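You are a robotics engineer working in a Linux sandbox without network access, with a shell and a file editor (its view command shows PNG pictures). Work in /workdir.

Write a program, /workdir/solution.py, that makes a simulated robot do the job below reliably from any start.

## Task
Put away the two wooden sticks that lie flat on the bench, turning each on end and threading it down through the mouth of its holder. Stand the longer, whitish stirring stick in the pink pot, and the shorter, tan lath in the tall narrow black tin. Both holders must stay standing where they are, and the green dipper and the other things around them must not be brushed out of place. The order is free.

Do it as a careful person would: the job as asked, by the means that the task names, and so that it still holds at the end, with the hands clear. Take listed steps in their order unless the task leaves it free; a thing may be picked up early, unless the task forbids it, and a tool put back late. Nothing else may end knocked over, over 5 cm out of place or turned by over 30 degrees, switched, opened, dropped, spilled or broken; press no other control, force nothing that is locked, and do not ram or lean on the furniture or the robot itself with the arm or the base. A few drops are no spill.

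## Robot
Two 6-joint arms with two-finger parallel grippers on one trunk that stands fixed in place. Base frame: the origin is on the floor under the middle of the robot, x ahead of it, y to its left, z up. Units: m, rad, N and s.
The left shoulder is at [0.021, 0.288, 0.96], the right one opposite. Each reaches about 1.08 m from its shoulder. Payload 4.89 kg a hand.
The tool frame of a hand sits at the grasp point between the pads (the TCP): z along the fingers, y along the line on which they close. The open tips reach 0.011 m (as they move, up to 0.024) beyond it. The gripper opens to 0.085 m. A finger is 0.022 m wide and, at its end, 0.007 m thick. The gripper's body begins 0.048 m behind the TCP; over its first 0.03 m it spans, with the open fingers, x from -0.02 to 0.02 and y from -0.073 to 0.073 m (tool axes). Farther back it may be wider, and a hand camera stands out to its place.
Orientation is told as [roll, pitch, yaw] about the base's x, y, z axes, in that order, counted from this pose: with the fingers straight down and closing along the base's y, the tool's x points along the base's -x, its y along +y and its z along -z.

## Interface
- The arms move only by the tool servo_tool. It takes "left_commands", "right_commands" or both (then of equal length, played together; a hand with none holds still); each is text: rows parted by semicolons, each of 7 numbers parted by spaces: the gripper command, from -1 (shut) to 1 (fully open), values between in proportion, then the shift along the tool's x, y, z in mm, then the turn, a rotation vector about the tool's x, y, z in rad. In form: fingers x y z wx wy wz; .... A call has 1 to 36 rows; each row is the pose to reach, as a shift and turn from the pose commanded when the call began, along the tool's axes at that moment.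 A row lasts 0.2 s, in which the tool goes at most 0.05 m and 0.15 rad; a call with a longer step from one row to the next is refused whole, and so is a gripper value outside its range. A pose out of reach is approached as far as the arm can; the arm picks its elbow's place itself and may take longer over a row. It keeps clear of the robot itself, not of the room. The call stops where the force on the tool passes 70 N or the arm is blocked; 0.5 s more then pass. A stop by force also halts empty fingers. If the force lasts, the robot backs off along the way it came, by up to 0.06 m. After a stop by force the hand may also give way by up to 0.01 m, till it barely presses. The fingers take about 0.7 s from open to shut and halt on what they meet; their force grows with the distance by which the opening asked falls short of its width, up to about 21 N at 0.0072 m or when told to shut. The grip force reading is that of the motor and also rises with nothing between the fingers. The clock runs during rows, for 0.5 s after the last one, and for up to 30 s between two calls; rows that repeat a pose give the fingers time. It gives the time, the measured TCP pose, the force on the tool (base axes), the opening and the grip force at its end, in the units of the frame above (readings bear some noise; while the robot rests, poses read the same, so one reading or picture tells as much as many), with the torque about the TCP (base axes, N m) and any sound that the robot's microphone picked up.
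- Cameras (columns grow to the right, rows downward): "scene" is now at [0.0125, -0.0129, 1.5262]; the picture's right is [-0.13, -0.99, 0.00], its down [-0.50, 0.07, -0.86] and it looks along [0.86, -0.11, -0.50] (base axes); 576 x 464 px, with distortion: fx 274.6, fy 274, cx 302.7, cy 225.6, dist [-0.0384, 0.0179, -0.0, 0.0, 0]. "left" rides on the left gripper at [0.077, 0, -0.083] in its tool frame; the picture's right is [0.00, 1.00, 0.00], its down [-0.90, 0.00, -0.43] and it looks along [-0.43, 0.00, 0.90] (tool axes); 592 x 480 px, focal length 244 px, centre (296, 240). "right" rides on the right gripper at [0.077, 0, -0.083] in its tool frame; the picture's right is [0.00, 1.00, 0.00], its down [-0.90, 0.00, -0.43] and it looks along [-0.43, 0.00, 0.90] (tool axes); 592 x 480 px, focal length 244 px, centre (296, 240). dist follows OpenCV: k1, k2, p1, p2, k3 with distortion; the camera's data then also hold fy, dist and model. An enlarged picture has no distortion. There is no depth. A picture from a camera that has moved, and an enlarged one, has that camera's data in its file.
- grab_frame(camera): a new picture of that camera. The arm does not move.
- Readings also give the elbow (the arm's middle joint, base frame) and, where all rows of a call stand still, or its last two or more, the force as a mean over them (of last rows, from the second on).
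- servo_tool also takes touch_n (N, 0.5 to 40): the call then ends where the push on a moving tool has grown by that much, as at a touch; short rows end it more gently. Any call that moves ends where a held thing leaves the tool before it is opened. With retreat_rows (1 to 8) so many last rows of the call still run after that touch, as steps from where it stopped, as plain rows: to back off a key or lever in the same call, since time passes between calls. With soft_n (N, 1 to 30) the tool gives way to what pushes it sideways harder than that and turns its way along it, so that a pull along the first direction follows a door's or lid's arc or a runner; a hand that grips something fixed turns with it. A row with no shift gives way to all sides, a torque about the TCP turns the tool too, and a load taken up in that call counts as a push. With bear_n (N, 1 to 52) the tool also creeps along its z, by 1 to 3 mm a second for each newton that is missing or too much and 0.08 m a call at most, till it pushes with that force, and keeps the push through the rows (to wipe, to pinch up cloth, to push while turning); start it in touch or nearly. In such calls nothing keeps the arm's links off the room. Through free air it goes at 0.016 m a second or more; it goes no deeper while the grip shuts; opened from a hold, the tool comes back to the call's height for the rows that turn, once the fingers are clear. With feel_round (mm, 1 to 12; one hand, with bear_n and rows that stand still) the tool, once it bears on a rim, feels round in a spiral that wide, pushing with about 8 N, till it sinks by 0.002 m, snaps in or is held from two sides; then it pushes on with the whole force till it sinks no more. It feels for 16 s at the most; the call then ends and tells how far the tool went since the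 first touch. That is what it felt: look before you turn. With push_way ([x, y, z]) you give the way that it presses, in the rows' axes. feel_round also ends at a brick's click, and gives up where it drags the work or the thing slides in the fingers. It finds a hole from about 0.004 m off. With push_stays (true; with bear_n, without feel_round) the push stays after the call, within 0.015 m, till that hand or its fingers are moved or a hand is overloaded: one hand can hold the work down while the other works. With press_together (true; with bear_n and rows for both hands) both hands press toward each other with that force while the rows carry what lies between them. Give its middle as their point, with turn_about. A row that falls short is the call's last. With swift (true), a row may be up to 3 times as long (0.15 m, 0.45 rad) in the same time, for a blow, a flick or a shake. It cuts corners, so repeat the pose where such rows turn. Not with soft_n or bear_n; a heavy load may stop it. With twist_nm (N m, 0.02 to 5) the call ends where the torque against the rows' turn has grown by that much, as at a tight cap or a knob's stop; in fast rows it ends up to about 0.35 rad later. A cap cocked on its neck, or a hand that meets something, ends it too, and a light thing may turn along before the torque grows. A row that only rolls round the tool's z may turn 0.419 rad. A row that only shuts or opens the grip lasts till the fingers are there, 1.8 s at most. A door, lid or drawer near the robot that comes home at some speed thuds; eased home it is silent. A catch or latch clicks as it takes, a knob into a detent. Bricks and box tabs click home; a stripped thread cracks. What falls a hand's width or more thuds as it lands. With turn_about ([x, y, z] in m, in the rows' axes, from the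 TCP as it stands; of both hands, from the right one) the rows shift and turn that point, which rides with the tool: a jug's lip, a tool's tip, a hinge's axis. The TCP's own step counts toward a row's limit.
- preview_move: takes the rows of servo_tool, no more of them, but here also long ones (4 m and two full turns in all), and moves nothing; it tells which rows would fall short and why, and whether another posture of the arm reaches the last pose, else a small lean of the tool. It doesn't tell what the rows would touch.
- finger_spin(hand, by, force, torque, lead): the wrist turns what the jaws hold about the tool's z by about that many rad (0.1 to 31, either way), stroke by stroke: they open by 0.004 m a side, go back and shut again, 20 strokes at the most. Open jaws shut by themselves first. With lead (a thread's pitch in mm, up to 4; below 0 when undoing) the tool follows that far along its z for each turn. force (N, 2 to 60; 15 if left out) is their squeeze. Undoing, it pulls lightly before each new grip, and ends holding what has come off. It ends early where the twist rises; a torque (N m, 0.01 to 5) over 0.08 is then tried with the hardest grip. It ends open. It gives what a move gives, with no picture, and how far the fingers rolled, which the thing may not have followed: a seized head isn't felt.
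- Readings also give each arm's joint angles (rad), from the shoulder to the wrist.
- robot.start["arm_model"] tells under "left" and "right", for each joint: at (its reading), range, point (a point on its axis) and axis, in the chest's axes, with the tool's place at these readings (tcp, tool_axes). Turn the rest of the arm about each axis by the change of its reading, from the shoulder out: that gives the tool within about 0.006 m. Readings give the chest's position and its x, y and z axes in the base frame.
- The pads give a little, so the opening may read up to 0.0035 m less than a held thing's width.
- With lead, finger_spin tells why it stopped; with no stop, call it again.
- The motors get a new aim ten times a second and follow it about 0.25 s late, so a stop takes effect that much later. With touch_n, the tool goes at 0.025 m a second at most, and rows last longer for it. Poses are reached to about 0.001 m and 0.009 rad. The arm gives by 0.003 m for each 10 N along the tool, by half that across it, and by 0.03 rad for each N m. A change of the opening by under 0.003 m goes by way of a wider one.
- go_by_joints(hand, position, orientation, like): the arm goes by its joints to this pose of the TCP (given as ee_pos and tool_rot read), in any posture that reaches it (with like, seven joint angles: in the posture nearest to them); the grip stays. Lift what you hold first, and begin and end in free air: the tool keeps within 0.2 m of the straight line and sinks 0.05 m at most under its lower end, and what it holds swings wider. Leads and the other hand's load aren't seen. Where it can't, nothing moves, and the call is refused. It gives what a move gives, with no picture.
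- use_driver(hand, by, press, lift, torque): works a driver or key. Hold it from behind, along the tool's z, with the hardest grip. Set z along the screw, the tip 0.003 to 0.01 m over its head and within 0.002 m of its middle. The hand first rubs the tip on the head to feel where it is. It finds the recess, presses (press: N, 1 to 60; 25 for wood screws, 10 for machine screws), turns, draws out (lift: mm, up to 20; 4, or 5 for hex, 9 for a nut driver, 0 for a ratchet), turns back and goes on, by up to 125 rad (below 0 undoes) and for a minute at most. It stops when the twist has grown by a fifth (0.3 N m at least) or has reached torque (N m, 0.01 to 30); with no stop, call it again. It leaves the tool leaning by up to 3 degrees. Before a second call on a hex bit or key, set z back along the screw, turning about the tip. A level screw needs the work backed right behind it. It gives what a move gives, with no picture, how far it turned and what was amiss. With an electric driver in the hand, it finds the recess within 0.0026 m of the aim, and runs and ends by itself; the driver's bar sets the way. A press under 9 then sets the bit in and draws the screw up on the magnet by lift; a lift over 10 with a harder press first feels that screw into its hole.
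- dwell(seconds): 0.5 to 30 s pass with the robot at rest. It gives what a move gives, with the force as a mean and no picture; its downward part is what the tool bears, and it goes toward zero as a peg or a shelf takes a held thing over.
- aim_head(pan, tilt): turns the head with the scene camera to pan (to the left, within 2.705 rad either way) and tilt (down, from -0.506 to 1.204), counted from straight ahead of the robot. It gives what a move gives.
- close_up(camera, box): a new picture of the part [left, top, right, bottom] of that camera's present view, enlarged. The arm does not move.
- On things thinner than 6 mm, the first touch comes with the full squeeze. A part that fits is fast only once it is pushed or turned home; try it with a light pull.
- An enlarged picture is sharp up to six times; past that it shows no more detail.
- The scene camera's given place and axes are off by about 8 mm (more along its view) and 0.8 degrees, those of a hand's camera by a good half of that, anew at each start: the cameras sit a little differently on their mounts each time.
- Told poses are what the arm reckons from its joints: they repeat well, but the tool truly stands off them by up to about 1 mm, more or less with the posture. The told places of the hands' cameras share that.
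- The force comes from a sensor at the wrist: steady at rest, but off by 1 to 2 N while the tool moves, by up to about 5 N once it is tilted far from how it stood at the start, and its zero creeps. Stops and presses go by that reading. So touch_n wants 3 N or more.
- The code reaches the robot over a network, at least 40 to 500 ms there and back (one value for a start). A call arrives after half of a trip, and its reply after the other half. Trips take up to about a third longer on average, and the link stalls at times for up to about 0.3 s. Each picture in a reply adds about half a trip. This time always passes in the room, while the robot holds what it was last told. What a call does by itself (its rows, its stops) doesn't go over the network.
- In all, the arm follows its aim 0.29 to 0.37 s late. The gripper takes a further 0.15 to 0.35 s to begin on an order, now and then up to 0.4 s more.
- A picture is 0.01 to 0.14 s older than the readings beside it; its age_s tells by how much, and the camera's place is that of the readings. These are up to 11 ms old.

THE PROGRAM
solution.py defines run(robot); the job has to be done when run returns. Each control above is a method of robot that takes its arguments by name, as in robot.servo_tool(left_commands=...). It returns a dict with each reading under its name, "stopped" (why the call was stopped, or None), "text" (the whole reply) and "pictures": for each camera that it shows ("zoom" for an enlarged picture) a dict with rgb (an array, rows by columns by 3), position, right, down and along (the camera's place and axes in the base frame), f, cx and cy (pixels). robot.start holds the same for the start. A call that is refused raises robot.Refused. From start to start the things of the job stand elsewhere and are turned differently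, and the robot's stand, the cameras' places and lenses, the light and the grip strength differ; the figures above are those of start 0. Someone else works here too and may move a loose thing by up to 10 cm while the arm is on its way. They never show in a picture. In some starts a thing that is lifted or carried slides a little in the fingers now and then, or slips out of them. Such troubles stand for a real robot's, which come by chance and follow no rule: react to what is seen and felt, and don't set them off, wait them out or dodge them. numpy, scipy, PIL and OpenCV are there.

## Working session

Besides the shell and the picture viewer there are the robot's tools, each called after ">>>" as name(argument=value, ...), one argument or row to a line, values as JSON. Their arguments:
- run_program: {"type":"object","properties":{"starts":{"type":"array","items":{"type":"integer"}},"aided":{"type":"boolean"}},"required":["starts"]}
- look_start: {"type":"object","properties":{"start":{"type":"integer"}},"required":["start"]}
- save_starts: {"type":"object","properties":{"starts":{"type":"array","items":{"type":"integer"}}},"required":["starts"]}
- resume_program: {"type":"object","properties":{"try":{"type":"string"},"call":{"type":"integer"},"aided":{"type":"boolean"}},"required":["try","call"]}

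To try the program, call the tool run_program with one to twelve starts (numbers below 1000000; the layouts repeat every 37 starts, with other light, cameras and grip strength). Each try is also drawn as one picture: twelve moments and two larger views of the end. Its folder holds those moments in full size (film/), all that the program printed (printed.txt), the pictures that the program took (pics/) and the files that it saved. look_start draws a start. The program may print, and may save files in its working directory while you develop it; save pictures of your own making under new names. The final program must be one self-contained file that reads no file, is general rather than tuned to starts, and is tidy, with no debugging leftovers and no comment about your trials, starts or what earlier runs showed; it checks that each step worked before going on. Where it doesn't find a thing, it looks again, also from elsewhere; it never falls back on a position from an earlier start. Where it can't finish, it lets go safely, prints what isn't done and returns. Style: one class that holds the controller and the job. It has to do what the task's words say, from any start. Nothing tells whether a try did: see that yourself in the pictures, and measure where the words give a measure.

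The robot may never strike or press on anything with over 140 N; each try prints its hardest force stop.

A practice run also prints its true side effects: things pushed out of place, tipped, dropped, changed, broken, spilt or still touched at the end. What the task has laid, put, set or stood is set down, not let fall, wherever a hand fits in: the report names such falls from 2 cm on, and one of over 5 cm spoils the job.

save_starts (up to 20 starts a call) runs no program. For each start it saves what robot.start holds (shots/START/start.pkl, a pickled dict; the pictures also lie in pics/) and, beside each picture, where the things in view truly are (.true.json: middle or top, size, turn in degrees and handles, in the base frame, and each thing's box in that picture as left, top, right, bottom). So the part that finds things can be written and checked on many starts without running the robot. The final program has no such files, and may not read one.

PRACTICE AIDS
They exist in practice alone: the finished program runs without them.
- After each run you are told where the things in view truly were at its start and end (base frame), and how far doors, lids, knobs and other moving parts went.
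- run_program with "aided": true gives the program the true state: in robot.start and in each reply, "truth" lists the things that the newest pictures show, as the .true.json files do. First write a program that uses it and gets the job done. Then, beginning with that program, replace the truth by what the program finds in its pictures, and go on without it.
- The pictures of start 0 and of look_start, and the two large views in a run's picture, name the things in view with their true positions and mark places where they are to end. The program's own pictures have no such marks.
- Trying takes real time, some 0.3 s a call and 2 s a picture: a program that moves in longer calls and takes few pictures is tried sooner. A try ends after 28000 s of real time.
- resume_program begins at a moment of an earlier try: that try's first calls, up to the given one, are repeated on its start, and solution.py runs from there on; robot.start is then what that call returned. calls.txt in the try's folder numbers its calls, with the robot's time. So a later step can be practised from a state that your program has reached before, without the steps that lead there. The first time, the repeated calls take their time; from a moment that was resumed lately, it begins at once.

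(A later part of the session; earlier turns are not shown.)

```bash
cd /workdir && cat src/a_head.py src/b_geom.py src/c_plan.py
```

```text
"""Stand the stirring stick in the pink pot and the lath in the black tin.

The cameras find the bench, the sticks and the holders by matching edge models. A stick is
pinched near one end, turned upright, measured in the fingers and lowered into its holder
until it touches the floor; one that lies too near the furniture is first pulled clear.
Every move is checked against a ball model of the arms and a map of the furniture, which is
laid out from the bench's front right corner. Lengths are in metres and angles in radians.
"""
import itertools
from types import SimpleNamespace

import cv2
import numpy as np
from scipy.spatial.transform import Rotation

UP = np.array([0.0, 0.0, 1.0])
DIRECTIONS = np.array([way for way in itertools.product((-1, 0, 1), repeat=3) if any(way)])
HANDS = ("right", "left")
OTHER = {"right": "left", "left": "right"}

# The job. "grips" are the allowed distances from a stick's upper end to the fingers. A stick
# looks like a box that is "inset" all round and then padded out by "rounding"; "warmth" tells
# whether a tan tint speaks for it or against it.
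STICKS = {
    "lath": dict(length=0.200, width=0.020, height=0.016, inset=0.0025, rounding=0.0022,
                 warmth=1, holder="tin", grips=(0.017,)),
    "stirring stick": dict(length=0.250, width=0.026, height=0.017, inset=0.0067, rounding=0.006,
                           warmth=-1, holder="pot", grips=(0.07, 0.05, 0.03)),
}
HOLDERS = {     # a profile lists heights over the bench and the radii there
    "tin": dict(radius=0.026, height=0.171, profile=((0.002, 0.0255), (0.172, 0.025))),
    "pot": dict(radius=0.055, height=0.152,
                profile=((0.002, 0.04), (0.03, 0.053), (0.075, 0.0545), (0.153, 0.0515))),
}
HOLDER_FLOOR = 0.004

# The furniture in the bench frame: x to the back, y to the left, z up from the floor.
BENCH_Z, BENCH_DEPTH, BENCH_THICKNESS, WALL_Y = 0.85, 0.53, 0.025, -0.0115
TRAY = (0.195, 0.527, 0.248, 0.838, 0.974)          # upturned: x from, x to, y from, y to, top
LID = (0.3225, 0.4585, 0.169, 0.974, 0.998)         # x, y, radius, z from, z to
KEEP_OUT_BOXES = (TRAY,
                  (0.31, 0.41, 0.21, 0.25, 0.95),   # the tray's handle
                  (0.21, 0.60, 0.28, 1.00, 1.08),   # the dipper and the rest on the tray
                  (0.22, 0.60, 0.79, 2.00, 1.25))   # the back of the bench farther left
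KEEP_OUT_DISCS = (LID, (0.106, 1.075, 0.215, 0.850, 1.095))     # the second is the basin
WORK_SPACE = list(itertools.product((0.0, 0.5), (0.0, 0.85), (BENCH_Z, BENCH_Z + 0.2)))

# What each hand's camera looks at, and from where (bench frame). The first is where the hands
# wait; the others are for looking again.
VIEWPOINTS = (
    {"right": ((0.15, 0.30, 0.85), (-0.10, 0.30, 1.33)),
     "left": ((0.10, 0.60, 0.92), (-0.10, 0.95, 1.33))},
    {"right": ((0.25, 0.15, 0.85), (0.05, 0.25, 1.28)),
     "left": ((0.12, 0.65, 0.85), (0.00, 0.75, 1.38))},
    {"right": ((0.10, 0.50, 0.90), (0.00, 0.30, 1.25)),
     "left": ((0.10, 0.45, 0.90), (-0.25, 0.70, 1.25))},
)

# The arm and the gripper.
UPPER_ARM, FOREARM, WRIST_SIDE, WRIST_AHEAD, TOOL_LENGTH = 0.425, 0.392, 0.134, 0.100, 0.242
FULL_OPENING, PAD_HALF_WIDTH, PAD_THICKNESS = 0.0852, 0.011, 0.0075
PAD_EDGES = (((0.011, 0.0442, -0.024), (0.011, 0.0442, 0.007), 10),
             ((0.011, 0.0493, -0.024), (0.011, 0.0493, 0.007), 10),
             ((0.008, 0.0426, 0.0107), (-0.008, 0.0426, 0.0107), 8),
             ((-0.0106, 0.0426, -0.023), (-0.0106, 0.0426, 0.007), 10),
             ((0.011, 0.0455, -0.0265), (0.011, 0.048, -0.0265), 4))
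CAMERA_PLACE = np.array([0.077, 0.0, -0.083])
ROW_SHIFT, ROW_TURN, MAX_ROWS = 0.035, 0.11, 36

# Seeing. A camera's error is a shift and a turn on its mount; these are their spreads.
HEAD_ERROR, HAND_ERROR = np.repeat((0.006, 0.009), 3), np.repeat((0.004, 0.005), 3)
FAINT_EDGE = 0.02       # gradient of log brightness per pixel at which an edge counts half
TOLL = 0.4              # an outline that is in sight and agrees less than this counts against

# Handling.
CLEARANCE = 0.004       # least gap between the ball model and anything around it
APPROACH = 0.07         # a grasp begins this far back along the fingers
LIFT = 0.04             # a grasped stick is first lifted straight up by this much
HOVER = 0.03            # height of a stick's foot over the mouth before it is threaded
RELEASE = 0.03          # the fingers open by this much to let go
TOUCH = 4               # newtons at which a move toward something ends
ATTEMPTS = 30


class StickJob:
    """The controller and the job."""

    class Setback(Exception):
        """A step did not work as planned; the job lets go, looks again and starts anew."""

    def __init__(self, robot):
        self.robot = robot
        self.state = robot.start
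        self.rng = np.random.default_rng(0)
        model = robot.start["arm_model"]
        chest = np.array(robot.start["chest position"])
        self.shoulder = {hand: chest + model[hand]["point"][0] for hand in HANDS}
        limits = np.delete(np.array(model["right"]["range"]), 2, axis=0)
        self.q_min = np.maximum(limits[:, 0] + 0.06, [-3, -1.2, 0.3, -0.2, 0.35, -4])
        self.q_max = np.minimum(limits[:, 1] - 0.06, [3, 1.6, 2.7, 3.9, 2.8, 4])
        self.grip = dict.fromkeys(HANDS, 1.0)
        self.lenses = {camera: self.pinhole(camera, picture)
                       for camera, picture in robot.start["pictures"].items()}
        self.errors = {camera: np.zeros(6) for camera in self.lenses}
        self.calibrated = False
        self.bench = None       # the corner's x and y, and the bench's turn
        self.parks = {}         # hand and viewpoint -> joint angles
        self.holders = {}       # name -> x, y
        self.lying = {}         # name -> a stick on the bench
        self.standing = set()   # names of the sticks that are in their holders
        self.grasp = None       # the grasp with which the load was picked up
        self.load = None        # the stick in a hand, in that hand's tool frame

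    # ------------------------------------------------------------------ small helpers

    @staticmethod
    def unit(v):
        return v / np.linalg.norm(v, axis=-1, keepdims=True)

    @staticmethod
    def level(angle):
        """The horizontal unit vector with this heading."""
        return np.stack([np.cos(angle), np.sin(angle), np.zeros_like(angle)], axis=-1)

    @staticmethod
    def turn(vector):
        return Rotation.from_rotvec(vector).as_matrix()

    def axes(self, x, z):
        """The rotation with this z axis whose x axis is as near as can be to x."""
        z = self.unit(z)
        y = self.unit(np.cross(z, x))
        return np.stack([np.cross(y, z), y, np.broadcast_to(z, y.shape)], axis=-1)

    def from_bench(self, points):
        return np.asarray(points) @ self.turn(UP * self.bench[2]).T + [*self.bench[:2], 0]

    def to_bench(self, points):
        return (np.asarray(points) - [*self.bench[:2], 0]) @ self.turn(UP * self.bench[2])

    def maximise(self, score, start, spread, rounds=8, count=150):
        """Cross-entropy search: the best parameters near start, and their score."""
        mean = np.array(start, float)
        best, cov = mean, np.diag(np.square(spread) + 1e-16)
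        for _ in range(rounds):
            tries = self.rng.multivariate_normal(mean, cov, count, method="cholesky")
            tries[0] = best
            values = score(tries)
            order = np.argsort(-values)
            elite, best = tries[order[:count // 8]], tries[order[0]]
            cov = 0.25 * cov + 0.75 * (elite - mean).T @ (elite - mean) / len(elite)
            mean = elite.mean(axis=0)
        return best, values[order[0]]

    # ------------------------------------------------------------------ kinematics

    @staticmethod
    def mirror(hand):
        """The left arm is the mirror image of the right one."""
        return np.array([1.0, 1.0 if hand == "right" else -1.0, 1.0])

    def joints_for(self, hand, position, rotation):
        """Joint angles for tool poses, elbow up; NaN where a pose is out of range."""
        flip = self.mirror(hand)
        x, z = rotation[..., 0] * flip, rotation[..., 2] * flip
        wrist = (position - self.shoulder[hand]) * flip - TOOL_LENGTH * z
        with np.errstate(invalid="ignore"):
            pan = (np.arctan2(wrist[..., 1], wrist[..., 0])
                   - np.arcsin(WRIST_SIDE / np.hypot(wrist[..., 0], wrist[..., 1])))
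            out, side = self.level(pan), self.level(pan + np.pi / 2)
            ahead = self.unit(np.cross(z, side))
            wrist = wrist - WRIST_AHEAD * ahead
            a, b = (wrist * out).sum(-1), wrist[..., 2]
            elbow = np.arccos((a * a + b * b - UPPER_ARM ** 2 - FOREARM ** 2)
                              / (2 * UPPER_ARM * FOREARM))
            lift = np.arctan2(a, b) - np.arctan2(FOREARM * np.sin(elbow),
                                                 UPPER_ARM + FOREARM * np.cos(elbow))
            pitch = lift + elbow + np.arctan2(ahead[..., 2], (ahead * out).sum(-1))
            swing = np.arccos((z * side).sum(-1))
            roll = np.arctan2((x * np.cross(ahead, z)).sum(-1), -(x * ahead).sum(-1))
        q = np.stack([pan, lift, elbow, (pitch + 1.3) % (2 * np.pi) - 1.3, swing, roll], axis=-1)
        in_range = ((q >= self.q_min) & (q <= self.q_max)).all(-1, keepdims=True)
        return np.where(in_range, q, np.nan)

    def links(self, hand, q):
        """The arm's joints and the tool's pose for these joint angles."""
        pan, lift, elbow, pitch, swing, roll = np.moveaxis(q[..., None], -2, 0)
        out, side = self.level(pan[..., 0]), self.level(pan[..., 0] + np.pi / 2)
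        bend = lift + elbow
        at_elbow = UPPER_ARM * (out * np.sin(lift) + UP * np.cos(lift))
        at_wrist = at_elbow + FOREARM * (out * np.sin(bend) + UP * np.cos(bend))
        ahead = out * np.cos(bend - pitch) - UP * np.sin(bend - pitch)
        z = side * np.cos(swing) - np.cross(ahead, side) * np.sin(swing)
        x = np.cross(ahead, z) * np.sin(roll) - ahead * np.cos(roll)
        tcp = at_wrist + WRIST_SIDE * side + WRIST_AHEAD * ahead + TOOL_LENGTH * z
        flip, base = self.mirror(hand), self.shoulder[hand]
        return SimpleNamespace(elbow=base + at_elbow * flip, wrist=base + at_wrist * flip,
                               side=side * flip, ahead=ahead * flip, position=base + tcp * flip,
                               rotation=self.axes(x * flip, z * flip))

    def joints(self, hand):
        return np.delete(np.array(self.state[hand + "_joint angles"]), 2)

    def pose(self, hand):
        rotation = Rotation.from_euler("xyz", self.state[hand + "_tool_rot"]).as_matrix()
        return np.array(self.state[hand + "_ee_pos"]), rotation * [-1, 1, -1]

    def opening(self, hand):
        return self.state[hand + "_gripper_width"]

    def eye(self, camera):
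        """Where a camera is now."""
        position, rotation = self.mount(camera)
        return position + rotation @ self.lenses[camera].told[0]

    def load_of(self, hand):
        return self.load if self.load is not None and self.load.hand == hand else None

    @staticmethod
    def held_line(poses):
        """The upper end and the axis of a held stick in the tool frame.

        Its pose is the tool's z and y at which it passes the pads, how far from its upper end
        they grip it, and its pitch and yaw against the tool's x.
        """
        z, y, grip, pitch, yaw = np.moveaxis(poses, -1, 0)
        axis = np.stack([np.cos(pitch), yaw, np.sin(pitch)], axis=-1)
        return np.stack([0 * y, y, z], axis=-1) - grip[..., None] * axis, axis

    def along_load(self, load, distances):
        """Points of a held stick at these distances from its upper end, in the tool frame."""
        top, axis = self.held_line(load.pose)
        return top + np.multiply.outer(distances, axis)

    def load_ends(self):
        """The upper end and the foot of the held stick."""
        position, rotation = self.pose(self.load.hand)
        return position + self.along_load(self.load, (0, self.load.length)) @ rotation.T

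    def mouth(self, holder):
        return np.array([*self.holders[holder], BENCH_Z + HOLDERS[holder]["height"]])

    # ------------------------------------------------------------------ clearance

    @staticmethod
    def finger_angle(opening):
        return np.arccos((opening / 2 - 0.0057) / 0.0575)

    def tip(self, opening):
        """How far the finger tips reach beyond the TCP."""
        return 0.0575 * np.sin(self.finger_angle(opening)) - 0.0336

    def hand_balls(self, opening):
        """Balls (x, y, z, radius) in the tool frame: those of the fingers, and the others."""
        tip, pad = self.tip(opening), opening / 2 + PAD_THICKNESS / 2
        lever = self.finger_angle(opening) - 1.0
        pivot = np.array([opening / 2 + 0.0255, tip - 0.0505])
        knuckle = np.array([0.0306 + 0.0318 * np.cos(lever), -0.0876 + 0.0318 * np.sin(lever)])
        fingers, body = [], []
        for side in (-1, 1):
            fingers += [(x, side * pad, tip - back, 0.004)
                        for x in (-0.007, 0.007) for back in (0.004, 0.018, 0.033)]
            fingers.append((0, side * (pad + 0.002), tip - 0.014, 0.007))
            for x in (-0.01, 0.01):
                body.append((x, side * (pad + 0.004), tip - 0.044, 0.01))
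                body += [(0.7 * x, side * y, z, 0.008) for y, z in np.linspace(pivot, knuckle, 3)]
            body.append((0, side * 0.018, -0.086, 0.028))
        body += [(0, 0, -0.115, 0.04), (-0.038, 0, -0.09, 0.019), (-0.038, 0, -0.115, 0.019),
                 (0.05, 0, -0.11, 0.014), (0.081, 0, -0.096, 0.021)]
        return np.array(fingers), np.array(body)

    def arm_balls(self, hand, links):
        """Centres and radii of the balls that wrap the arm from shoulder to flange."""
        side, base, z = links.side, self.shoulder[hand], links.rotation[..., 2]
        middle = links.position - TOOL_LENGTH * z
        balls = [(base + (links.elbow - base) * f + 0.138 * side, 0.07)
                 for f in np.linspace(0, 1, 6)]
        balls += [(links.elbow + s * side, 0.065) for s in (0.025, 0.08)]
        balls += [(links.elbow + (links.wrist - links.elbow) * f + 0.007 * side, 0.047)
                  for f in np.arange(1, 8) / 8]
        balls += [(links.wrist + s * side, 0.046) for s in (-0.013, 0.035, 0.085, 0.134)]
        balls += [(middle - 0.05 * links.ahead, 0.046)]
        balls += [(middle + s * z, 0.046) for s in (-0.02, 0.03, 0.08)]
        return np.stack([c for c, _ in balls], axis=-2), np.array([r for _, r in balls])

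    def balls(self, hand, q, opening, load=None):
        """All balls of an arm: centres, radii and which belong to the fingers or the load."""
        links = self.links(hand, q)
        centres, radii = self.arm_balls(hand, links)
        working, body = self.hand_balls(opening)
        if load is not None:
            line = self.along_load(load, np.linspace(0.008, load.length - 0.008, 12))
< truncated lines 293-323 >
...                taller = (HOLDER_FLOOR + STICKS[stick]["length"]) / height
                    radius, height = radius * taller, height * taller
            found[name] = self.outside(np.hypot(x - cx, y - cy) - radius, z - BENCH_Z - height)
        for name, stick in self.lying.items():
            offset = points - stick.centre
            found[name] = self.outside(np.abs(offset @ stick.axis) - stick.length / 2,
                                       np.abs(offset @ np.cross(UP, stick.axis)) - stick.width / 2,
                                       offset[..., 2] - stick.height / 2)
        return found

    def clearance(self, hand, q, opening, load=None, touching=()):
        """The least gap of the arm in each posture; -1 where the posture is NaN.

        The fingers and the load are allowed to meet the things named in touching.
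        """
        gaps = np.full(q.shape[:-1], -1.0)
        valid = np.isfinite(q).all(-1)
        if valid.any():
            centres, radii, is_working = self.balls(hand, q[valid], opening, load)
            nearest = np.minimum.reduce([np.where(is_working, 1, d) if name in touching else d
                                         for name, d in self.distances(centres).items()])
            others, sizes, _ = self.present_balls(OTHER[hand], self.load_of(OTHER[hand]))
            others, sizes = others[sizes > 0.012], sizes[sizes > 0.012]
            large = centres[:, radii > 0.012]
            squares = (large ** 2).sum(-1)[..., None] + (others ** 2).sum(-1) - 2 * large @ others.T
            apart = (np.sqrt(np.abs(squares)) - sizes).min(-1) - radii[radii > 0.012] - 0.05
            gaps[valid] = np.minimum((nearest - radii).min(-1), apart.min(-1))
        return gaps

    def line_clearance(self, hand, start, end, rotation, opening, load=None, touching=(), count=6):
        """The least gap along straight moves of the tool."""
        steps = np.linspace(start, end, count)
        q = self.joints_for(hand, steps, np.broadcast_to(rotation, steps.shape + (3,)))
        return self.clearance(hand, q, opening, load, touching).min(axis=0)


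    # ------------------------------------------------------------------ planning

    def sight(self, hand, q, eye, targets):
        """How widely the lines of sight from eye to the targets pass an arm."""
        centres, radii, is_working = self.balls(hand, np.nan_to_num(q), 0.02)
        eye = eye[..., None, None, :]
        centres, radii = centres[..., ~is_working, None, :] - eye, radii[~is_working, None]
        rays = np.asarray(targets) - eye
        along = np.clip((centres * rays).sum(-1) / (rays ** 2).sum(-1), 0, 1)
        return (np.linalg.norm(centres - along[..., None] * rays, axis=-1) - radii).min((-1, -2))

    def plan_viewpoint(self, hand, target, eye):
        """Joint angles with the hand's camera near eye and aimed at target.

        The arm keeps out of the head's view, and the camera looks past the other arm.
        """
        eyes = eye + self.rng.normal(size=(800, 3)) * [0.12, 0.12, 0.06]
        ray = self.unit(target - eyes)
        under = self.unit(np.cross(ray, np.cross(ray, UP)))
        rotation = self.axes(under, ray + 0.17 * under)
        q = self.joints_for(hand, eyes - rotation @ CAMERA_PLACE, rotation)
        gap = self.clearance(hand, q, FULL_OPENING)
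        work = self.from_bench([(x, y, z) for x, z in ((0.03, BENCH_Z), (0.12, BENCH_Z + 0.2))
                                for y in (0.05, 0.3, 0.55, 0.8)])
        sights = (self.sight(hand, q, self.eye("scene"), work),
                  self.sight(OTHER[hand], self.joints(OTHER[hand]), eyes, [target]))
        value = (4 * np.minimum(gap, 0.04) - np.linalg.norm(eyes - eye, axis=1)
                 + 3 * np.minimum(sights, 0.02).sum(0))
        if gap.max() <= CLEARANCE:
            raise self.Setback(f"there is no place from which the {hand} hand can look")
        return q[np.argmax(np.where(gap > CLEARANCE, value, -np.inf))]

    def plan_route(self, hand, goal):
        """A clear curve through the joint angles from the present posture to goal.

        A load is carried low and over the bench's free part, where it can be found if it slips.
        """
        start, opening, load = self.joints(hand), self.opening(hand), self.load_of(hand)
        ends = self.clearance(hand, np.array([start, goal]), opening, load) - 0.001

        def curve(inner, count):
            t = np.linspace(0, 1, count)[:, None]
            inner = np.clip(inner.reshape(-1, 2, 1, 6), self.q_min, self.q_max)
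            return ((1 - t) ** 3 * start + 3 * t * (1 - t) ** 2 * inner[:, 0]
                    + 3 * t * t * (1 - t) * inner[:, 1] + t ** 3 * goal)

        def needed(count):
            t = np.linspace(0, 1, count)
            return np.minimum(np.minimum(ends[0] + 0.1 * t, ends[1] + 0.1 * (1 - t)), CLEARANCE)

        def score(inner):
            q = curve(inner, 26)
            gap = self.clearance(hand, q, opening, load)
            cost = (0.3 * np.linalg.norm(np.diff(q, axis=1), axis=2).sum(1)
                    + 300 * (np.maximum(0.04 - gap, 0) ** 2).sum(1)
                    + 100 * np.maximum(needed(26) + 0.001 - gap, 0).sum(1))
            if load is not None:
                links = self.links(hand, q)
                middle = links.position + links.rotation @ self.along_load(load, load.length / 2)
                x, y, z = np.moveaxis(self.to_bench(middle), -1, 0)
                off_bench = (np.maximum(0.1 - x, 0)
                             + np.clip(np.minimum(x - 0.14, y - TRAY[2] + 0.05), 0, None))
                cost += (10 * off_bench + 3 * (z - BENCH_Z)).mean(1)
            return -cost

        inner = np.linspace(start, goal, 4)[1:3].ravel()
        straight = curve(inner, 120)[0]
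        least = self.clearance(hand, straight, opening, load).min()
        if load is None and least > np.clip(ends.min(), CLEARANCE, 0.03):
            return straight
        for width in (1.0, 1.5, 2.0, 1.0, 1.5, 2.5):
            spread = width * np.tile([0.2, 0.25, 0.3, 0.4, 0.25, 0.5], 2)
            path = curve(self.maximise(score, inner, spread, rounds=10, count=120)[0], 120)[0]
            if (self.clearance(hand, path, opening, load) >= needed(120)).all():
                return path
        raise self.Setback(f"there is no clear route for the {hand} arm")

    def plan_threading(self, load, least=CLEARANCE, stay=0.0):
        """The best side from which to lower the load into its holder, or None.

        stay weighs how much it matters to keep near the arm's present posture.
        """
        hand, holder = load.hand, STICKS[load.name]["holder"]
        mouth = self.mouth(holder)
        across = self.level(np.radians(np.arange(-180, 180, 10.0)))
        in_tool = self.axes(np.array([0.0, 1.0, 0.0]), self.held_line(load.pose)[1])
        rotation = self.axes(across, -UP) @ in_tool.T
        foot = rotation @ self.along_load(load, load.length)
        high = mouth + UP * HOVER - foot
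        low = high - UP * (HOVER + HOLDERS[holder]["height"] - HOLDER_FLOOR)
        away = low - APPROACH * rotation[..., 2]
        gap = np.minimum(
            self.line_clearance(hand, high, low, rotation, load.width, load, (holder, "bench")),
            self.line_clearance(hand, low, away, rotation, load.width + RELEASE, None, (holder,)))
        if gap.max() <= least:
            return None
        q = self.joints_for(hand, high, rotation)
        sights = [self.sight(hand, q, self.eye(camera), [mouth, mouth + 0.1 * UP])
                  for camera in ("scene", OTHER[hand])]
        value = (np.minimum(gap, 0.025) + 0.5 * np.minimum(sights, 0.04).sum(0)
                 - 0.01 * (q[:, 4] - np.pi / 2) ** 2
                 - stay * np.linalg.norm(q - self.joints(hand), axis=1))
        i = np.argmax(np.where(gap > least, value, -np.inf))
        return SimpleNamespace(q=q[i], high=high[i], low=low[i], rotation=rotation[i])

    def held(self, hand, stick, grip, pitch, depth):
        """The stick as a load, with the finger tips reaching past its middle by depth."""
        return SimpleNamespace(hand=hand, name=stick.name, length=stick.length, width=stick.width,
                               height=stick.height,
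                               pose=np.array([self.tip(stick.width) - depth, 0, grip, pitch, 0]))

    def workable_holds(self, stick):
        """The (hand, grip, pitch) with which the stick could be threaded into its holder."""
        return [(hand, grip, pitch)
                for hand, grip, pitch in itertools.product(HANDS, STICKS[stick.name]["grips"],
                                                           (0.0, 0.26, 0.52))
                if self.plan_threading(self.held(hand, stick, grip, pitch, 0.003)) is not None]

    def plan_grasp(self, stick, holds):
        """The best grasp near one end of a lying stick with one of these holds, or None.

        The hand's camera is on the side of the stick's free end.
        """
        opening, best = STICKS[stick.name]["width"] + 0.02, None
        for hand in HANDS:
            ways = [(*hold[1:], end, roll, yaw) for hold in holds if hold[0] == hand
                    for end in (1, -1) for yaw in (0, -0.12, 0.12)
                    for roll in np.linspace(-0.21, 0.21, 7)]
            if not ways:
                continue
            grip, pitch, end, roll, yaw = np.array(ways).T
            free = stick.axis * end[:, None]
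            rotation = (self.turn(UP * yaw[:, None]) @ self.turn(free * roll[:, None])
                        @ self.axes(free, free * np.tan(pitch)[:, None] - UP))
            rise = np.abs(rotation[:, 2])
            depth = (stick.height / 2 - 0.002 - PAD_HALF_WIDTH * rise[:, 0]
                     - (opening / 2 + PAD_THICKNESS) * rise[:, 1]) / rise[:, 2]
            z = rotation[..., 2]
            position = (stick.centre - free * (stick.length / 2 - grip[:, None])
                        - z * (self.tip(stick.width) - depth[:, None]))
            before = np.where(depth[:, None] > -0.002, position - APPROACH * z, np.nan)
            gap = np.minimum(*[self.line_clearance(hand, start, position, rotation, opening, None,
                                                   ("bench", stick.name), 3)
                               for start in (before, position + LIFT * UP)])
            q = self.joints_for(hand, before, rotation)
            value = (np.minimum(gap, 0.02) - 0.3 * roll ** 2 - 0.03 * np.abs(yaw) - 0.012 * pitch
                     + 0.08 * grip - 0.004 * np.abs(q[:, 5]) / np.pi)
            i = np.argmax(np.where(gap > CLEARANCE, value, -np.inf))
            if gap[i] > CLEARANCE and (best is None or value[i] > best.value):
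                best = SimpleNamespace(hand=hand, opening=opening, q=q[i], above=before[i],
                                       position=position[i], rotation=rotation[i], value=value[i],
                                       load=self.held(hand, stick, grip[i], pitch[i], depth[i]))
        return best

    def dragged(self, stick, along, pull):
        """Where a stick comes to lie if it is pulled sideways at a point along it."""
        spread = stick.length ** 2 / 12
        share = spread / (spread + along ** 2)
        axis = self.unit(stick.axis + pull * share * along / spread)
        return SimpleNamespace(**{**vars(stick), "centre": stick.centre + pull * share,
                                  "axis": axis})

    def slides_freely(self, stick, along, pull):
        """Whether the dragged stick stays on the bench and away from the other things."""
        stages = [self.dragged(stick, along, pull * f) for f in np.linspace(0, 1, 5)]
        points = np.array([s.centre + s.axis * np.linspace(-0.5, 0.5, 11)[:, None] * s.length
                           for s in stages])
        found = self.distances(points)
        loose = np.minimum.reduce([d for name, d in found.items()
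                                   if name not in ("bench", "furniture", stick.name)]).min(1)
        x = self.to_bench(points[-1])[:, 0]
        return (loose[1:].min() > min(0.035, loose[0]) and found["furniture"][-1].min() > 0
                and x.min() > -0.02 and x.mean() > 0.035)

    def plan_hook(self, hand, stick, along, pull):
        """How the shut fingers reach behind the stick, or onto it, and pull; or None."""
        back = -self.unit(pull)
        ways = np.array(list(itertools.product((0.016, 0.009, 0.002, -0.006), (1, -1),
                                               (0.1, 0.3, 0.5, 0.62, 0.74), (0, -0.4, 0.4))))
        beyond, facing, lean, pitch = ways.T[..., None]
        rotation = self.axes(stick.axis * facing,
                             back * np.tan(lean) + stick.axis * np.tan(pitch) - UP)
        lower_side = -np.sign(rotation[:, 2, 1:2]) * rotation[..., 1]
        edge = stick.centre + stick.axis * along + back * (stick.width / 2 + beyond)
        edge[:, 2] = BENCH_Z + 0.004 + PAD_HALF_WIDTH * np.abs(rotation[:, 2, 0])
        position = edge - self.tip(0) * rotation[..., 2] - PAD_THICKNESS * lower_side
        above = position + 0.025 * UP
        before = above - 0.05 * rotation[..., 2]
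        legs = ((before, above), (position, position + pull), (position + pull, above + pull))
        gap = np.minimum.reduce([self.line_clearance(hand, a, b, rotation, 0, None,
                                                     ("bench", stick.name), 3) for a, b in legs])
        if gap.max() <= CLEARANCE:
            return None
        q = self.joints_for(hand, before, rotation)
        value = (np.minimum(gap, 0.012) - 0.002 * np.abs(q[:, 5])
                 + (0.5 * beyond - 0.005 * lean - 0.01 * np.abs(pitch))[:, 0])
        i = np.argmax(np.where(gap > CLEARANCE, value, -np.inf))
        return SimpleNamespace(hand=hand, opening=0.0, q=q[i], above=above[i], position=position[i],
                               rotation=rotation[i], value=value[i], pull=pull)

    def plan_drag(self, stick, holds):
        """The best sideways pull that leaves the stick where it can be grasped, or None."""
        best = None
        for side, along in itertools.product((1, -1), (0, -0.3, 0.3)):
            for distance in (0.025, 0.05, 0.075, 0.1, 0.13, 0.16):
                pull = side * distance * np.cross(UP, stick.axis)
                point = along * stick.length
                if distance * abs(along) > 0.05 or not self.slides_freely(stick, point, pull):
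                    break
                grasp = self.plan_grasp(self.dragged(stick, point, pull), holds)
                if grasp is None:
                    continue
                for hand in HANDS:
                    hook = self.plan_hook(hand, stick, point, pull)
                    if hook is not None:
                        hook.value += grasp.value - 0.04 * distance - 0.03 * abs(along)
                        best = hook if best is None or hook.value > best.value else best
        return best
```

```bash
cd /workdir && sed -n 172,215p src/b_geom.py; cat src/d_move.py src/f_find.py
```

```text
    def balls(self, hand, q, opening, load=None):
        """All balls of an arm: centres, radii and which belong to the fingers or the load."""
        links = self.links(hand, q)
        centres, radii = self.arm_balls(hand, links)
        working, body = self.hand_balls(opening)
        if load is not None:
            line = self.along_load(load, np.linspace(0.008, load.length - 0.008, 12))
            working = np.vstack([working, np.c_[line, np.full(12, 0.014)]])
        tool = np.vstack([body, working])
        placed = links.position[..., None, :] + tool[:, :3] @ np.swapaxes(links.rotation, -1, -2)
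        radii = np.r_[radii, tool[:, 3]]
        is_working = np.arange(len(radii)) >= len(radii) - len(working)
        return np.concatenate([centres, placed], axis=-2), radii, is_working

    def present_balls(self, hand, load=None):
        return self.balls(hand, self.joints(hand), self.opening(hand), load)

    @staticmethod
    def outside(*excess):
        """The distance to a shape, from how far a point lies beyond it in each direction."""
        worst = np.maximum.reduce(excess)
        return np.where(worst > 0, np.sqrt(sum(np.maximum(e, 0) ** 2 for e in excess)), worst)

    def distances(self, points):
        """The distance from points to each thing in the room, by name."""
        x, y, z = np.moveaxis(self.to_bench(points), -1, 0).astype(np.float32)
        furniture = [y - WALL_Y, BENCH_DEPTH - x]
        furniture += [self.outside(np.maximum(x0 - x, x - x1), np.maximum(y0 - y, y - y1), z - top)
                      for x0, x1, y0, y1, top in KEEP_OUT_BOXES]
        furniture += [self.outside(np.hypot(x - cx, y - cy) - r, np.maximum(z0 - z, z - z1))
                      for cx, cy, r, z0, z1 in KEEP_OUT_DISCS]
        found = {"bench": z - BENCH_Z, "furniture": np.minimum.reduce(furniture)}
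        for name, place in self.holders.items():
            cx, cy, _ = self.to_bench([*place, 0])
            radius, height = HOLDERS[name]["radius"], HOLDERS[name]["height"]
            for stick in self.standing:
                if STICKS[stick]["holder"] == name:
                    taller = (HOLDER_FLOOR + STICKS[stick]["length"]) / height
                    radius, height = radius * taller, height * taller
            found[name] = self.outside(np.hypot(x - cx, y - cy) - radius, z - BENCH_Z - height)
        for name, stick in self.lying.items():
            offset = points - stick.centre
            found[name] = self.outside(np.abs(offset @ stick.axis) - stick.length / 2,
    # ------------------------------------------------------------------ motion

    def servo(self, hand, shifts, turns, **options):
        rows = "; ".join(" ".join(f"{v:.4f}" for v in (self.grip[hand], *shift * 1000, *turn))
                         for shift, turn in zip(shifts, turns))
        try:
            self.state = self.robot.servo_tool(**{hand + "_commands": rows}, **options)
        except self.robot.Refused as refusal:
            raise self.Setback(f"a move was refused: {refusal}") from refusal
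        return self.state["stopped"]

    def follow(self, hand, positions, rotations, **options):
        """Lead the tool through the poses, one a row. Returns why it stopped, or None."""
        while len(positions):
            position, rotation = self.pose(hand)
            turns = Rotation.from_matrix(rotation.T @ rotations[:MAX_ROWS]).as_rotvec()
            count = int(np.cumprod(np.linalg.norm(turns, axis=1) < 2.3).sum())
            stopped = self.servo(hand, (positions[:count] - position) @ rotation, turns[:count],
                                 **options)
            if stopped:
                return stopped
            positions, rotations = positions[count:], rotations[count:]
        return None

    def slide(self, hand, target, rotation=None, step=0.015, **options):
        """Move the tool in a straight line. Returns why it stopped, or None."""
        position, start = self.pose(hand)
        turn = np.zeros(3)
        if rotation is not None:
            turn = Rotation.from_matrix(rotation @ start.T).as_rotvec()
        rows = int(max(np.linalg.norm(target - position) / step, np.linalg.norm(turn) / 0.06)) + 1
        share = np.arange(1, rows + 1)[:, None] / rows
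        return self.follow(hand, position + share * (target - position),
                           self.turn(share * turn) @ start, **options)

    def sweep(self, hand, path):
        """Follow a path of joint angles, easing in and out."""
        links = self.links(hand, path)
        turns = Rotation.from_matrix(links.rotation[1:] @ np.swapaxes(links.rotation[:-1], 1, 2))
        effort = np.maximum(np.linalg.norm(np.diff(links.position, axis=0), axis=1) / ROW_SHIFT,
                            turns.magnitude() / ROW_TURN)
        done = np.r_[0, np.cumsum(effort + 1e-9)]
        t = np.linspace(0, 1, int(1.5 * done[-1]) + 3)[1:]
        wanted = done[-1] * t * t * (3 - 2 * t)
        links = self.links(hand, np.column_stack([np.interp(wanted, done, q) for q in path.T]))
        stopped = self.follow(hand, links.position, links.rotation)
        if stopped:
            raise self.Setback(f"the {hand} arm was {stopped}")
        if np.abs(self.joints(hand) - path[-1]).max() > 0.1:
            raise self.Setback(f"the {hand} arm did not get where it was sent")

    def back_away(self, hand):
        """Get an empty hand into the open by short straight moves that only gain room."""
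        for _ in range(5):
            position, rotation = self.pose(hand)
            steps = position + np.multiply.outer(np.linspace(0, 0.03, 4),
                                                 self.unit(DIRECTIONS @ rotation.T))
            q = self.joints_for(hand, steps, np.broadcast_to(rotation, steps.shape + (3,)))
            gaps = self.clearance(hand, q, self.opening(hand))
            gain = np.where(gaps.min(0) > gaps[0] - 0.001, gaps[-1] - gaps[0], 0)
            best = np.argmax(gain - 0.003 * DIRECTIONS[:, 2])
            if gaps[0, 0] > 0.015 or gain[best] < 0.003:
                return
            self.slide(hand, steps[-1, best], touch_n=8)

    def travel(self, hand, goal):
        """Go to the joint angles by a clear route."""
        if np.abs(self.joints(hand) - goal).max() > 0.015:
            if self.load_of(hand) is None:
                self.back_away(hand)
            self.sweep(hand, self.plan_route(hand, goal))

    def fingers(self, hand, opening):
        self.grip[hand] = min(2 * opening / FULL_OPENING - 1, 1.0)
        self.servo(hand, np.zeros((1, 3)), np.zeros((1, 3)))

    def raise_hand(self, hand):
        """Lift a hand and draw it in along its arm's own plane, before the room is known."""
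        position, rotation = self.pose(hand)
        out = self.level(self.joints(hand)[0]) * self.mirror(hand)
        reach = (position - self.shoulder[hand]) @ out
        self.slide(hand, position + 0.08 * UP, step=0.03)
        self.slide(hand, position + (0.42 - reach) * out + (1.38 - position[2]) * UP, step=0.03)

    def park(self, viewpoint=0):
        """Take both hands to where their cameras overlook the bench, the lower one first."""
        for hand in sorted(HANDS, key=lambda hand: self.pose(hand)[0][2]):
            goal = self.parks.get((hand, viewpoint))
            if goal is None or self.clearance(hand, goal[None], FULL_OPENING)[0] <= CLEARANCE:
                places = self.from_bench(VIEWPOINTS[viewpoint][hand])
                goal = self.parks[hand, viewpoint] = self.plan_viewpoint(hand, *places)
            self.travel(hand, goal)

    def aim_head(self, pan, tilt):
        self.state = self.robot.aim_head(pan=float(pan), tilt=float(tilt))
        picture = self.robot.grab_frame(camera="scene")["pictures"]["scene"]
        self.lenses["scene"] = self.pinhole("scene", picture)

    # ------------------------------------------------------------------ finding things

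    def calibrate(self, view, outline, blur):
        """Find how a camera sits on its mount, from its view of a known outline."""
        spread = HAND_ERROR if view.camera in HANDS else HEAD_ERROR

        def score(errors, blur):
            return (self.agreement(self.place(view, errors), outline, blur)[0]
                    - 0.004 * ((errors / spread) ** 2).sum(1))

        grid = 1.2 * spread * self.rng.normal(size=(12000, 6))
        self.errors[view.camera] = self.search(score, grid, 0.6 * spread, blur, 3)[0][0]
        self.place(view)

    def adjust(self, views):
        """Fit the bench's place and the hands' cameras to all these views together."""
        pads = [self.pad_outline(*view.mount) for view in views]

        def score(poses, blur):
            bench = self.bench_outline(poses[:, :3])
            errors = dict(zip(HANDS, (poses[:, 3:9], poses[:, 9:])))
            total = -0.004 * ((poses[:, 3:] / np.tile(HAND_ERROR, 2)) ** 2).sum(1)
            for view, pad in zip(views, pads):
                self.place(view, errors[view.camera])
                total += self.agreement(view, bench, blur)[0]
                total += self.agreement(view, pad, blur / 6)[0]
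            return total

        pose = np.concatenate([self.bench, *(self.errors[hand] for hand in HANDS)])
        spread = np.r_[0.002, 0.002, 0.003, np.tile(np.repeat((0.0004, 0.003), 3), 2)]
        for blur, width in ((0.003, 1), (0, 0.4)):
            pose, _ = self.maximise(lambda poses: score(poses, blur), pose, width * spread, 18, 240)
        self.bench, self.errors["right"], self.errors["left"] = np.split(pose, (3, 9))
        for view in views:
            self.place(view)

    def match_bench(self, views, near=None):
        """The bench's pose: roughly from anywhere ahead, or exactly from near a rough one."""
        if near is None:
            steps, blur, keep = (0.02, 0.02, 0.04), 0.012, 8
            grid = self.lattice((0.5, -0.5, -1.0), (1.1, 0.5, 1.0), steps)
            grid[:, :2] -= (self.turn(UP * grid[:, 2:]) @ [0.2, 0.45, 0])[:, :2]
        else:
            steps, blur, keep = np.array([0.008, 0.008, 0.016]), 0.005, 2
            grid = near + self.lattice(-steps * (7, 7, 4), steps * (7, 7, 4), steps)
        return self.search(self.matcher(views, self.bench_outline), grid, steps, blur, keep)[0][0]

    def bench_places(self, step, margin):
        """A grid over the bench's top, without what is within margin of the furniture."""
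        flat = self.lattice((0, 0), (BENCH_DEPTH, 0.95), (step, step))
        points = self.from_bench(np.c_[flat, np.full(len(flat), BENCH_Z + 0.01)])
        return points[self.distances(points)["furniture"] > margin, :2]

    def find_holder(self, views, name):
        """Note where a holder stands. Returns whether it is seen."""
        grid, model = self.bench_places(0.007, 0.02), self.holder_outline(name)
        if name in self.holders:
            grid = grid[np.linalg.norm(grid - self.holders[name], axis=1) < 0.13]
        place = self.search(self.matcher(views, model), grid, (0.007, 0.007), 0.004, 3)[0][0]
        if self.quality(views, model, place) < 0.47:
            return False
        self.holders[name] = place
        return True

    def stands(self, views, name):
        """Whether a stick is seen in its holder; less proof is asked if it was put there."""
        model, steps = self.standing_outline(name)
        grid = self.rng.uniform((-1, -1, -1, -1, 0), (1, 1, 1, 1, np.pi), (8000, 5))
        pose = self.search(self.matcher(views, model), grid, steps, 0.003, 6)[0][0]
        return self.quality(views, model, pose) > (0.5 if name in self.standing else 0.6)

    def colouring(self, views, stick, poses):
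        """How far lying sticks stand out from the bench beside them: in brightness, in warmth."""
        axis = self.level(poses[:, 2:])
        middle = np.c_[poses[:, :2], np.full(len(poses), BENCH_Z + 0.8 * stick.height)][:, None]
        line = middle + axis * stick.length * np.linspace(-0.42, 0.42, 7)[:, None]
        points = np.hstack([line + side * np.cross(UP, axis) for side in (0, 0.028, -0.028)])
        bright = warm = 0
        for view in views:
            pixels = self.project(view, points)[0]
            colour = self.sample(view.colour, pixels).reshape(-1, 3, 7, 3)
            shown = self.sample(view.edges, pixels)[..., 2].reshape(-1, 3, 7).min(1)
            level, tint = colour.mean(-1), colour[..., 0] - colour[..., 2]
            bright += (shown * np.tanh((level[:, 0] - level[:, 1:].max(1)) / 0.06)).mean(1)
            warm += (shown * np.clip((tint[:, 0] - tint[:, 1:].min(1) - 0.04) / 0.06, 0, 1)).mean(1)
        return bright, warm

    def lying_matches(self, views, name, grid, keep):
        """The believable ways in which a stick lies on the bench, from a grid of poses."""
        broad, narrow, found = self.shape(name), self.shape(name, on_edge=True), []
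        steps = np.array([0.01, 0.01, 0.07])
        grid = grid[np.argsort(-self.colouring(views, broad, grid)[0])[:1500]]
        scores = [self.matcher(views, self.lying_outline(shape), TOLL) for shape in (broad, narrow)]
        for pose, value in self.search(scores[0], grid, steps, 0.005, keep):
            edge_pose, edge_value = self.polish(scores[1], pose, steps / 2, 0.0025)
            on_edge = edge_value > value + 0.1 * len(views)
            stick = self.shape(name, on_edge)
            if on_edge:
                pose, value = edge_pose, edge_value
            bright, warm = self.colouring(views, stick, pose[None])
            shown = self.shown(views, self.lying_outline(stick), pose)
            stick.value = (value + 0.4 * bright[0] + 0.25 * STICKS[name]["warmth"] * warm[0]
                           - 0.32 * max(shown, 0.6))
            stick.pose, stick.axis = pose, self.level(pose[2])
            stick.centre = np.array([*pose[:2], BENCH_Z + stick.height / 2])
            found.append(stick)
        return [stick for stick in found if stick.value > 0]

    def find_lying(self, views, names):
        """Those of these sticks that are seen on the bench, each matched to a different thing."""
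        for view in views:
            self.hide_tray(view)
            for holder in self.holders:
                self.hide_holder(view, holder)
        places, headings = self.bench_places(0.01, 0), np.arange(0, np.pi, 0.07)
        grid = np.c_[np.repeat(places, len(headings), axis=0), np.tile(headings, len(places))]
        ends = self.level(grid[:, 2]) * 0.09 * np.array([-1, 1])[:, None, None]
        ends += np.c_[grid[:, :2], np.full(len(grid), BENCH_Z + 0.01)]
        grid = grid[self.distances(ends)["furniture"].min(0) > -0.005]
        options = [self.lying_matches(views, name, grid, 6) + [None] for name in names]

        def worth(sticks):
            same = any(np.linalg.norm(np.cross(a.centre - b.centre, a.axis)) < 0.012
                       and np.linalg.norm(a.centre - b.centre) < 0.18
                       and abs(a.axis @ b.axis) > 0.98 for a, b in itertools.combinations(sticks, 2))
            return -1 if same else sum(stick.value for stick in sticks)

        choices = ([stick for stick in choice if stick] for choice in itertools.product(*options))
        return {stick.name: stick for stick in max(choices, key=worth)}

    def find_load(self, views):
        """Note how the held stick lies in the fingers. Returns whether it is seen well."""
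        load = self.load
        model, spread = self.held_outline(load), np.array([0.006, 0.0007, 0.02, 0.3, 0.006])
        match = self.matcher(views, model, TOLL)

        def score(poses, blur):
            return match(poses, blur) - 0.01 * (((poses - load.pose) / spread) ** 2).sum(1)

        steps = (0.003, 0.001, 0.008, 0.025, 0.006)
        offsets = self.lattice((-0.006, 0, -0.024, -0.25, 0), (0.012, 0, 0.104, 0.7, 0), steps)
        pose, value = self.search(score, load.pose + offsets, steps, 0.003, 4)[0]
        if value <= 0:
            return False
        load.pose = pose
        return self.shown([view for view in views if view.camera != load.hand], model, pose) > 0.35
```

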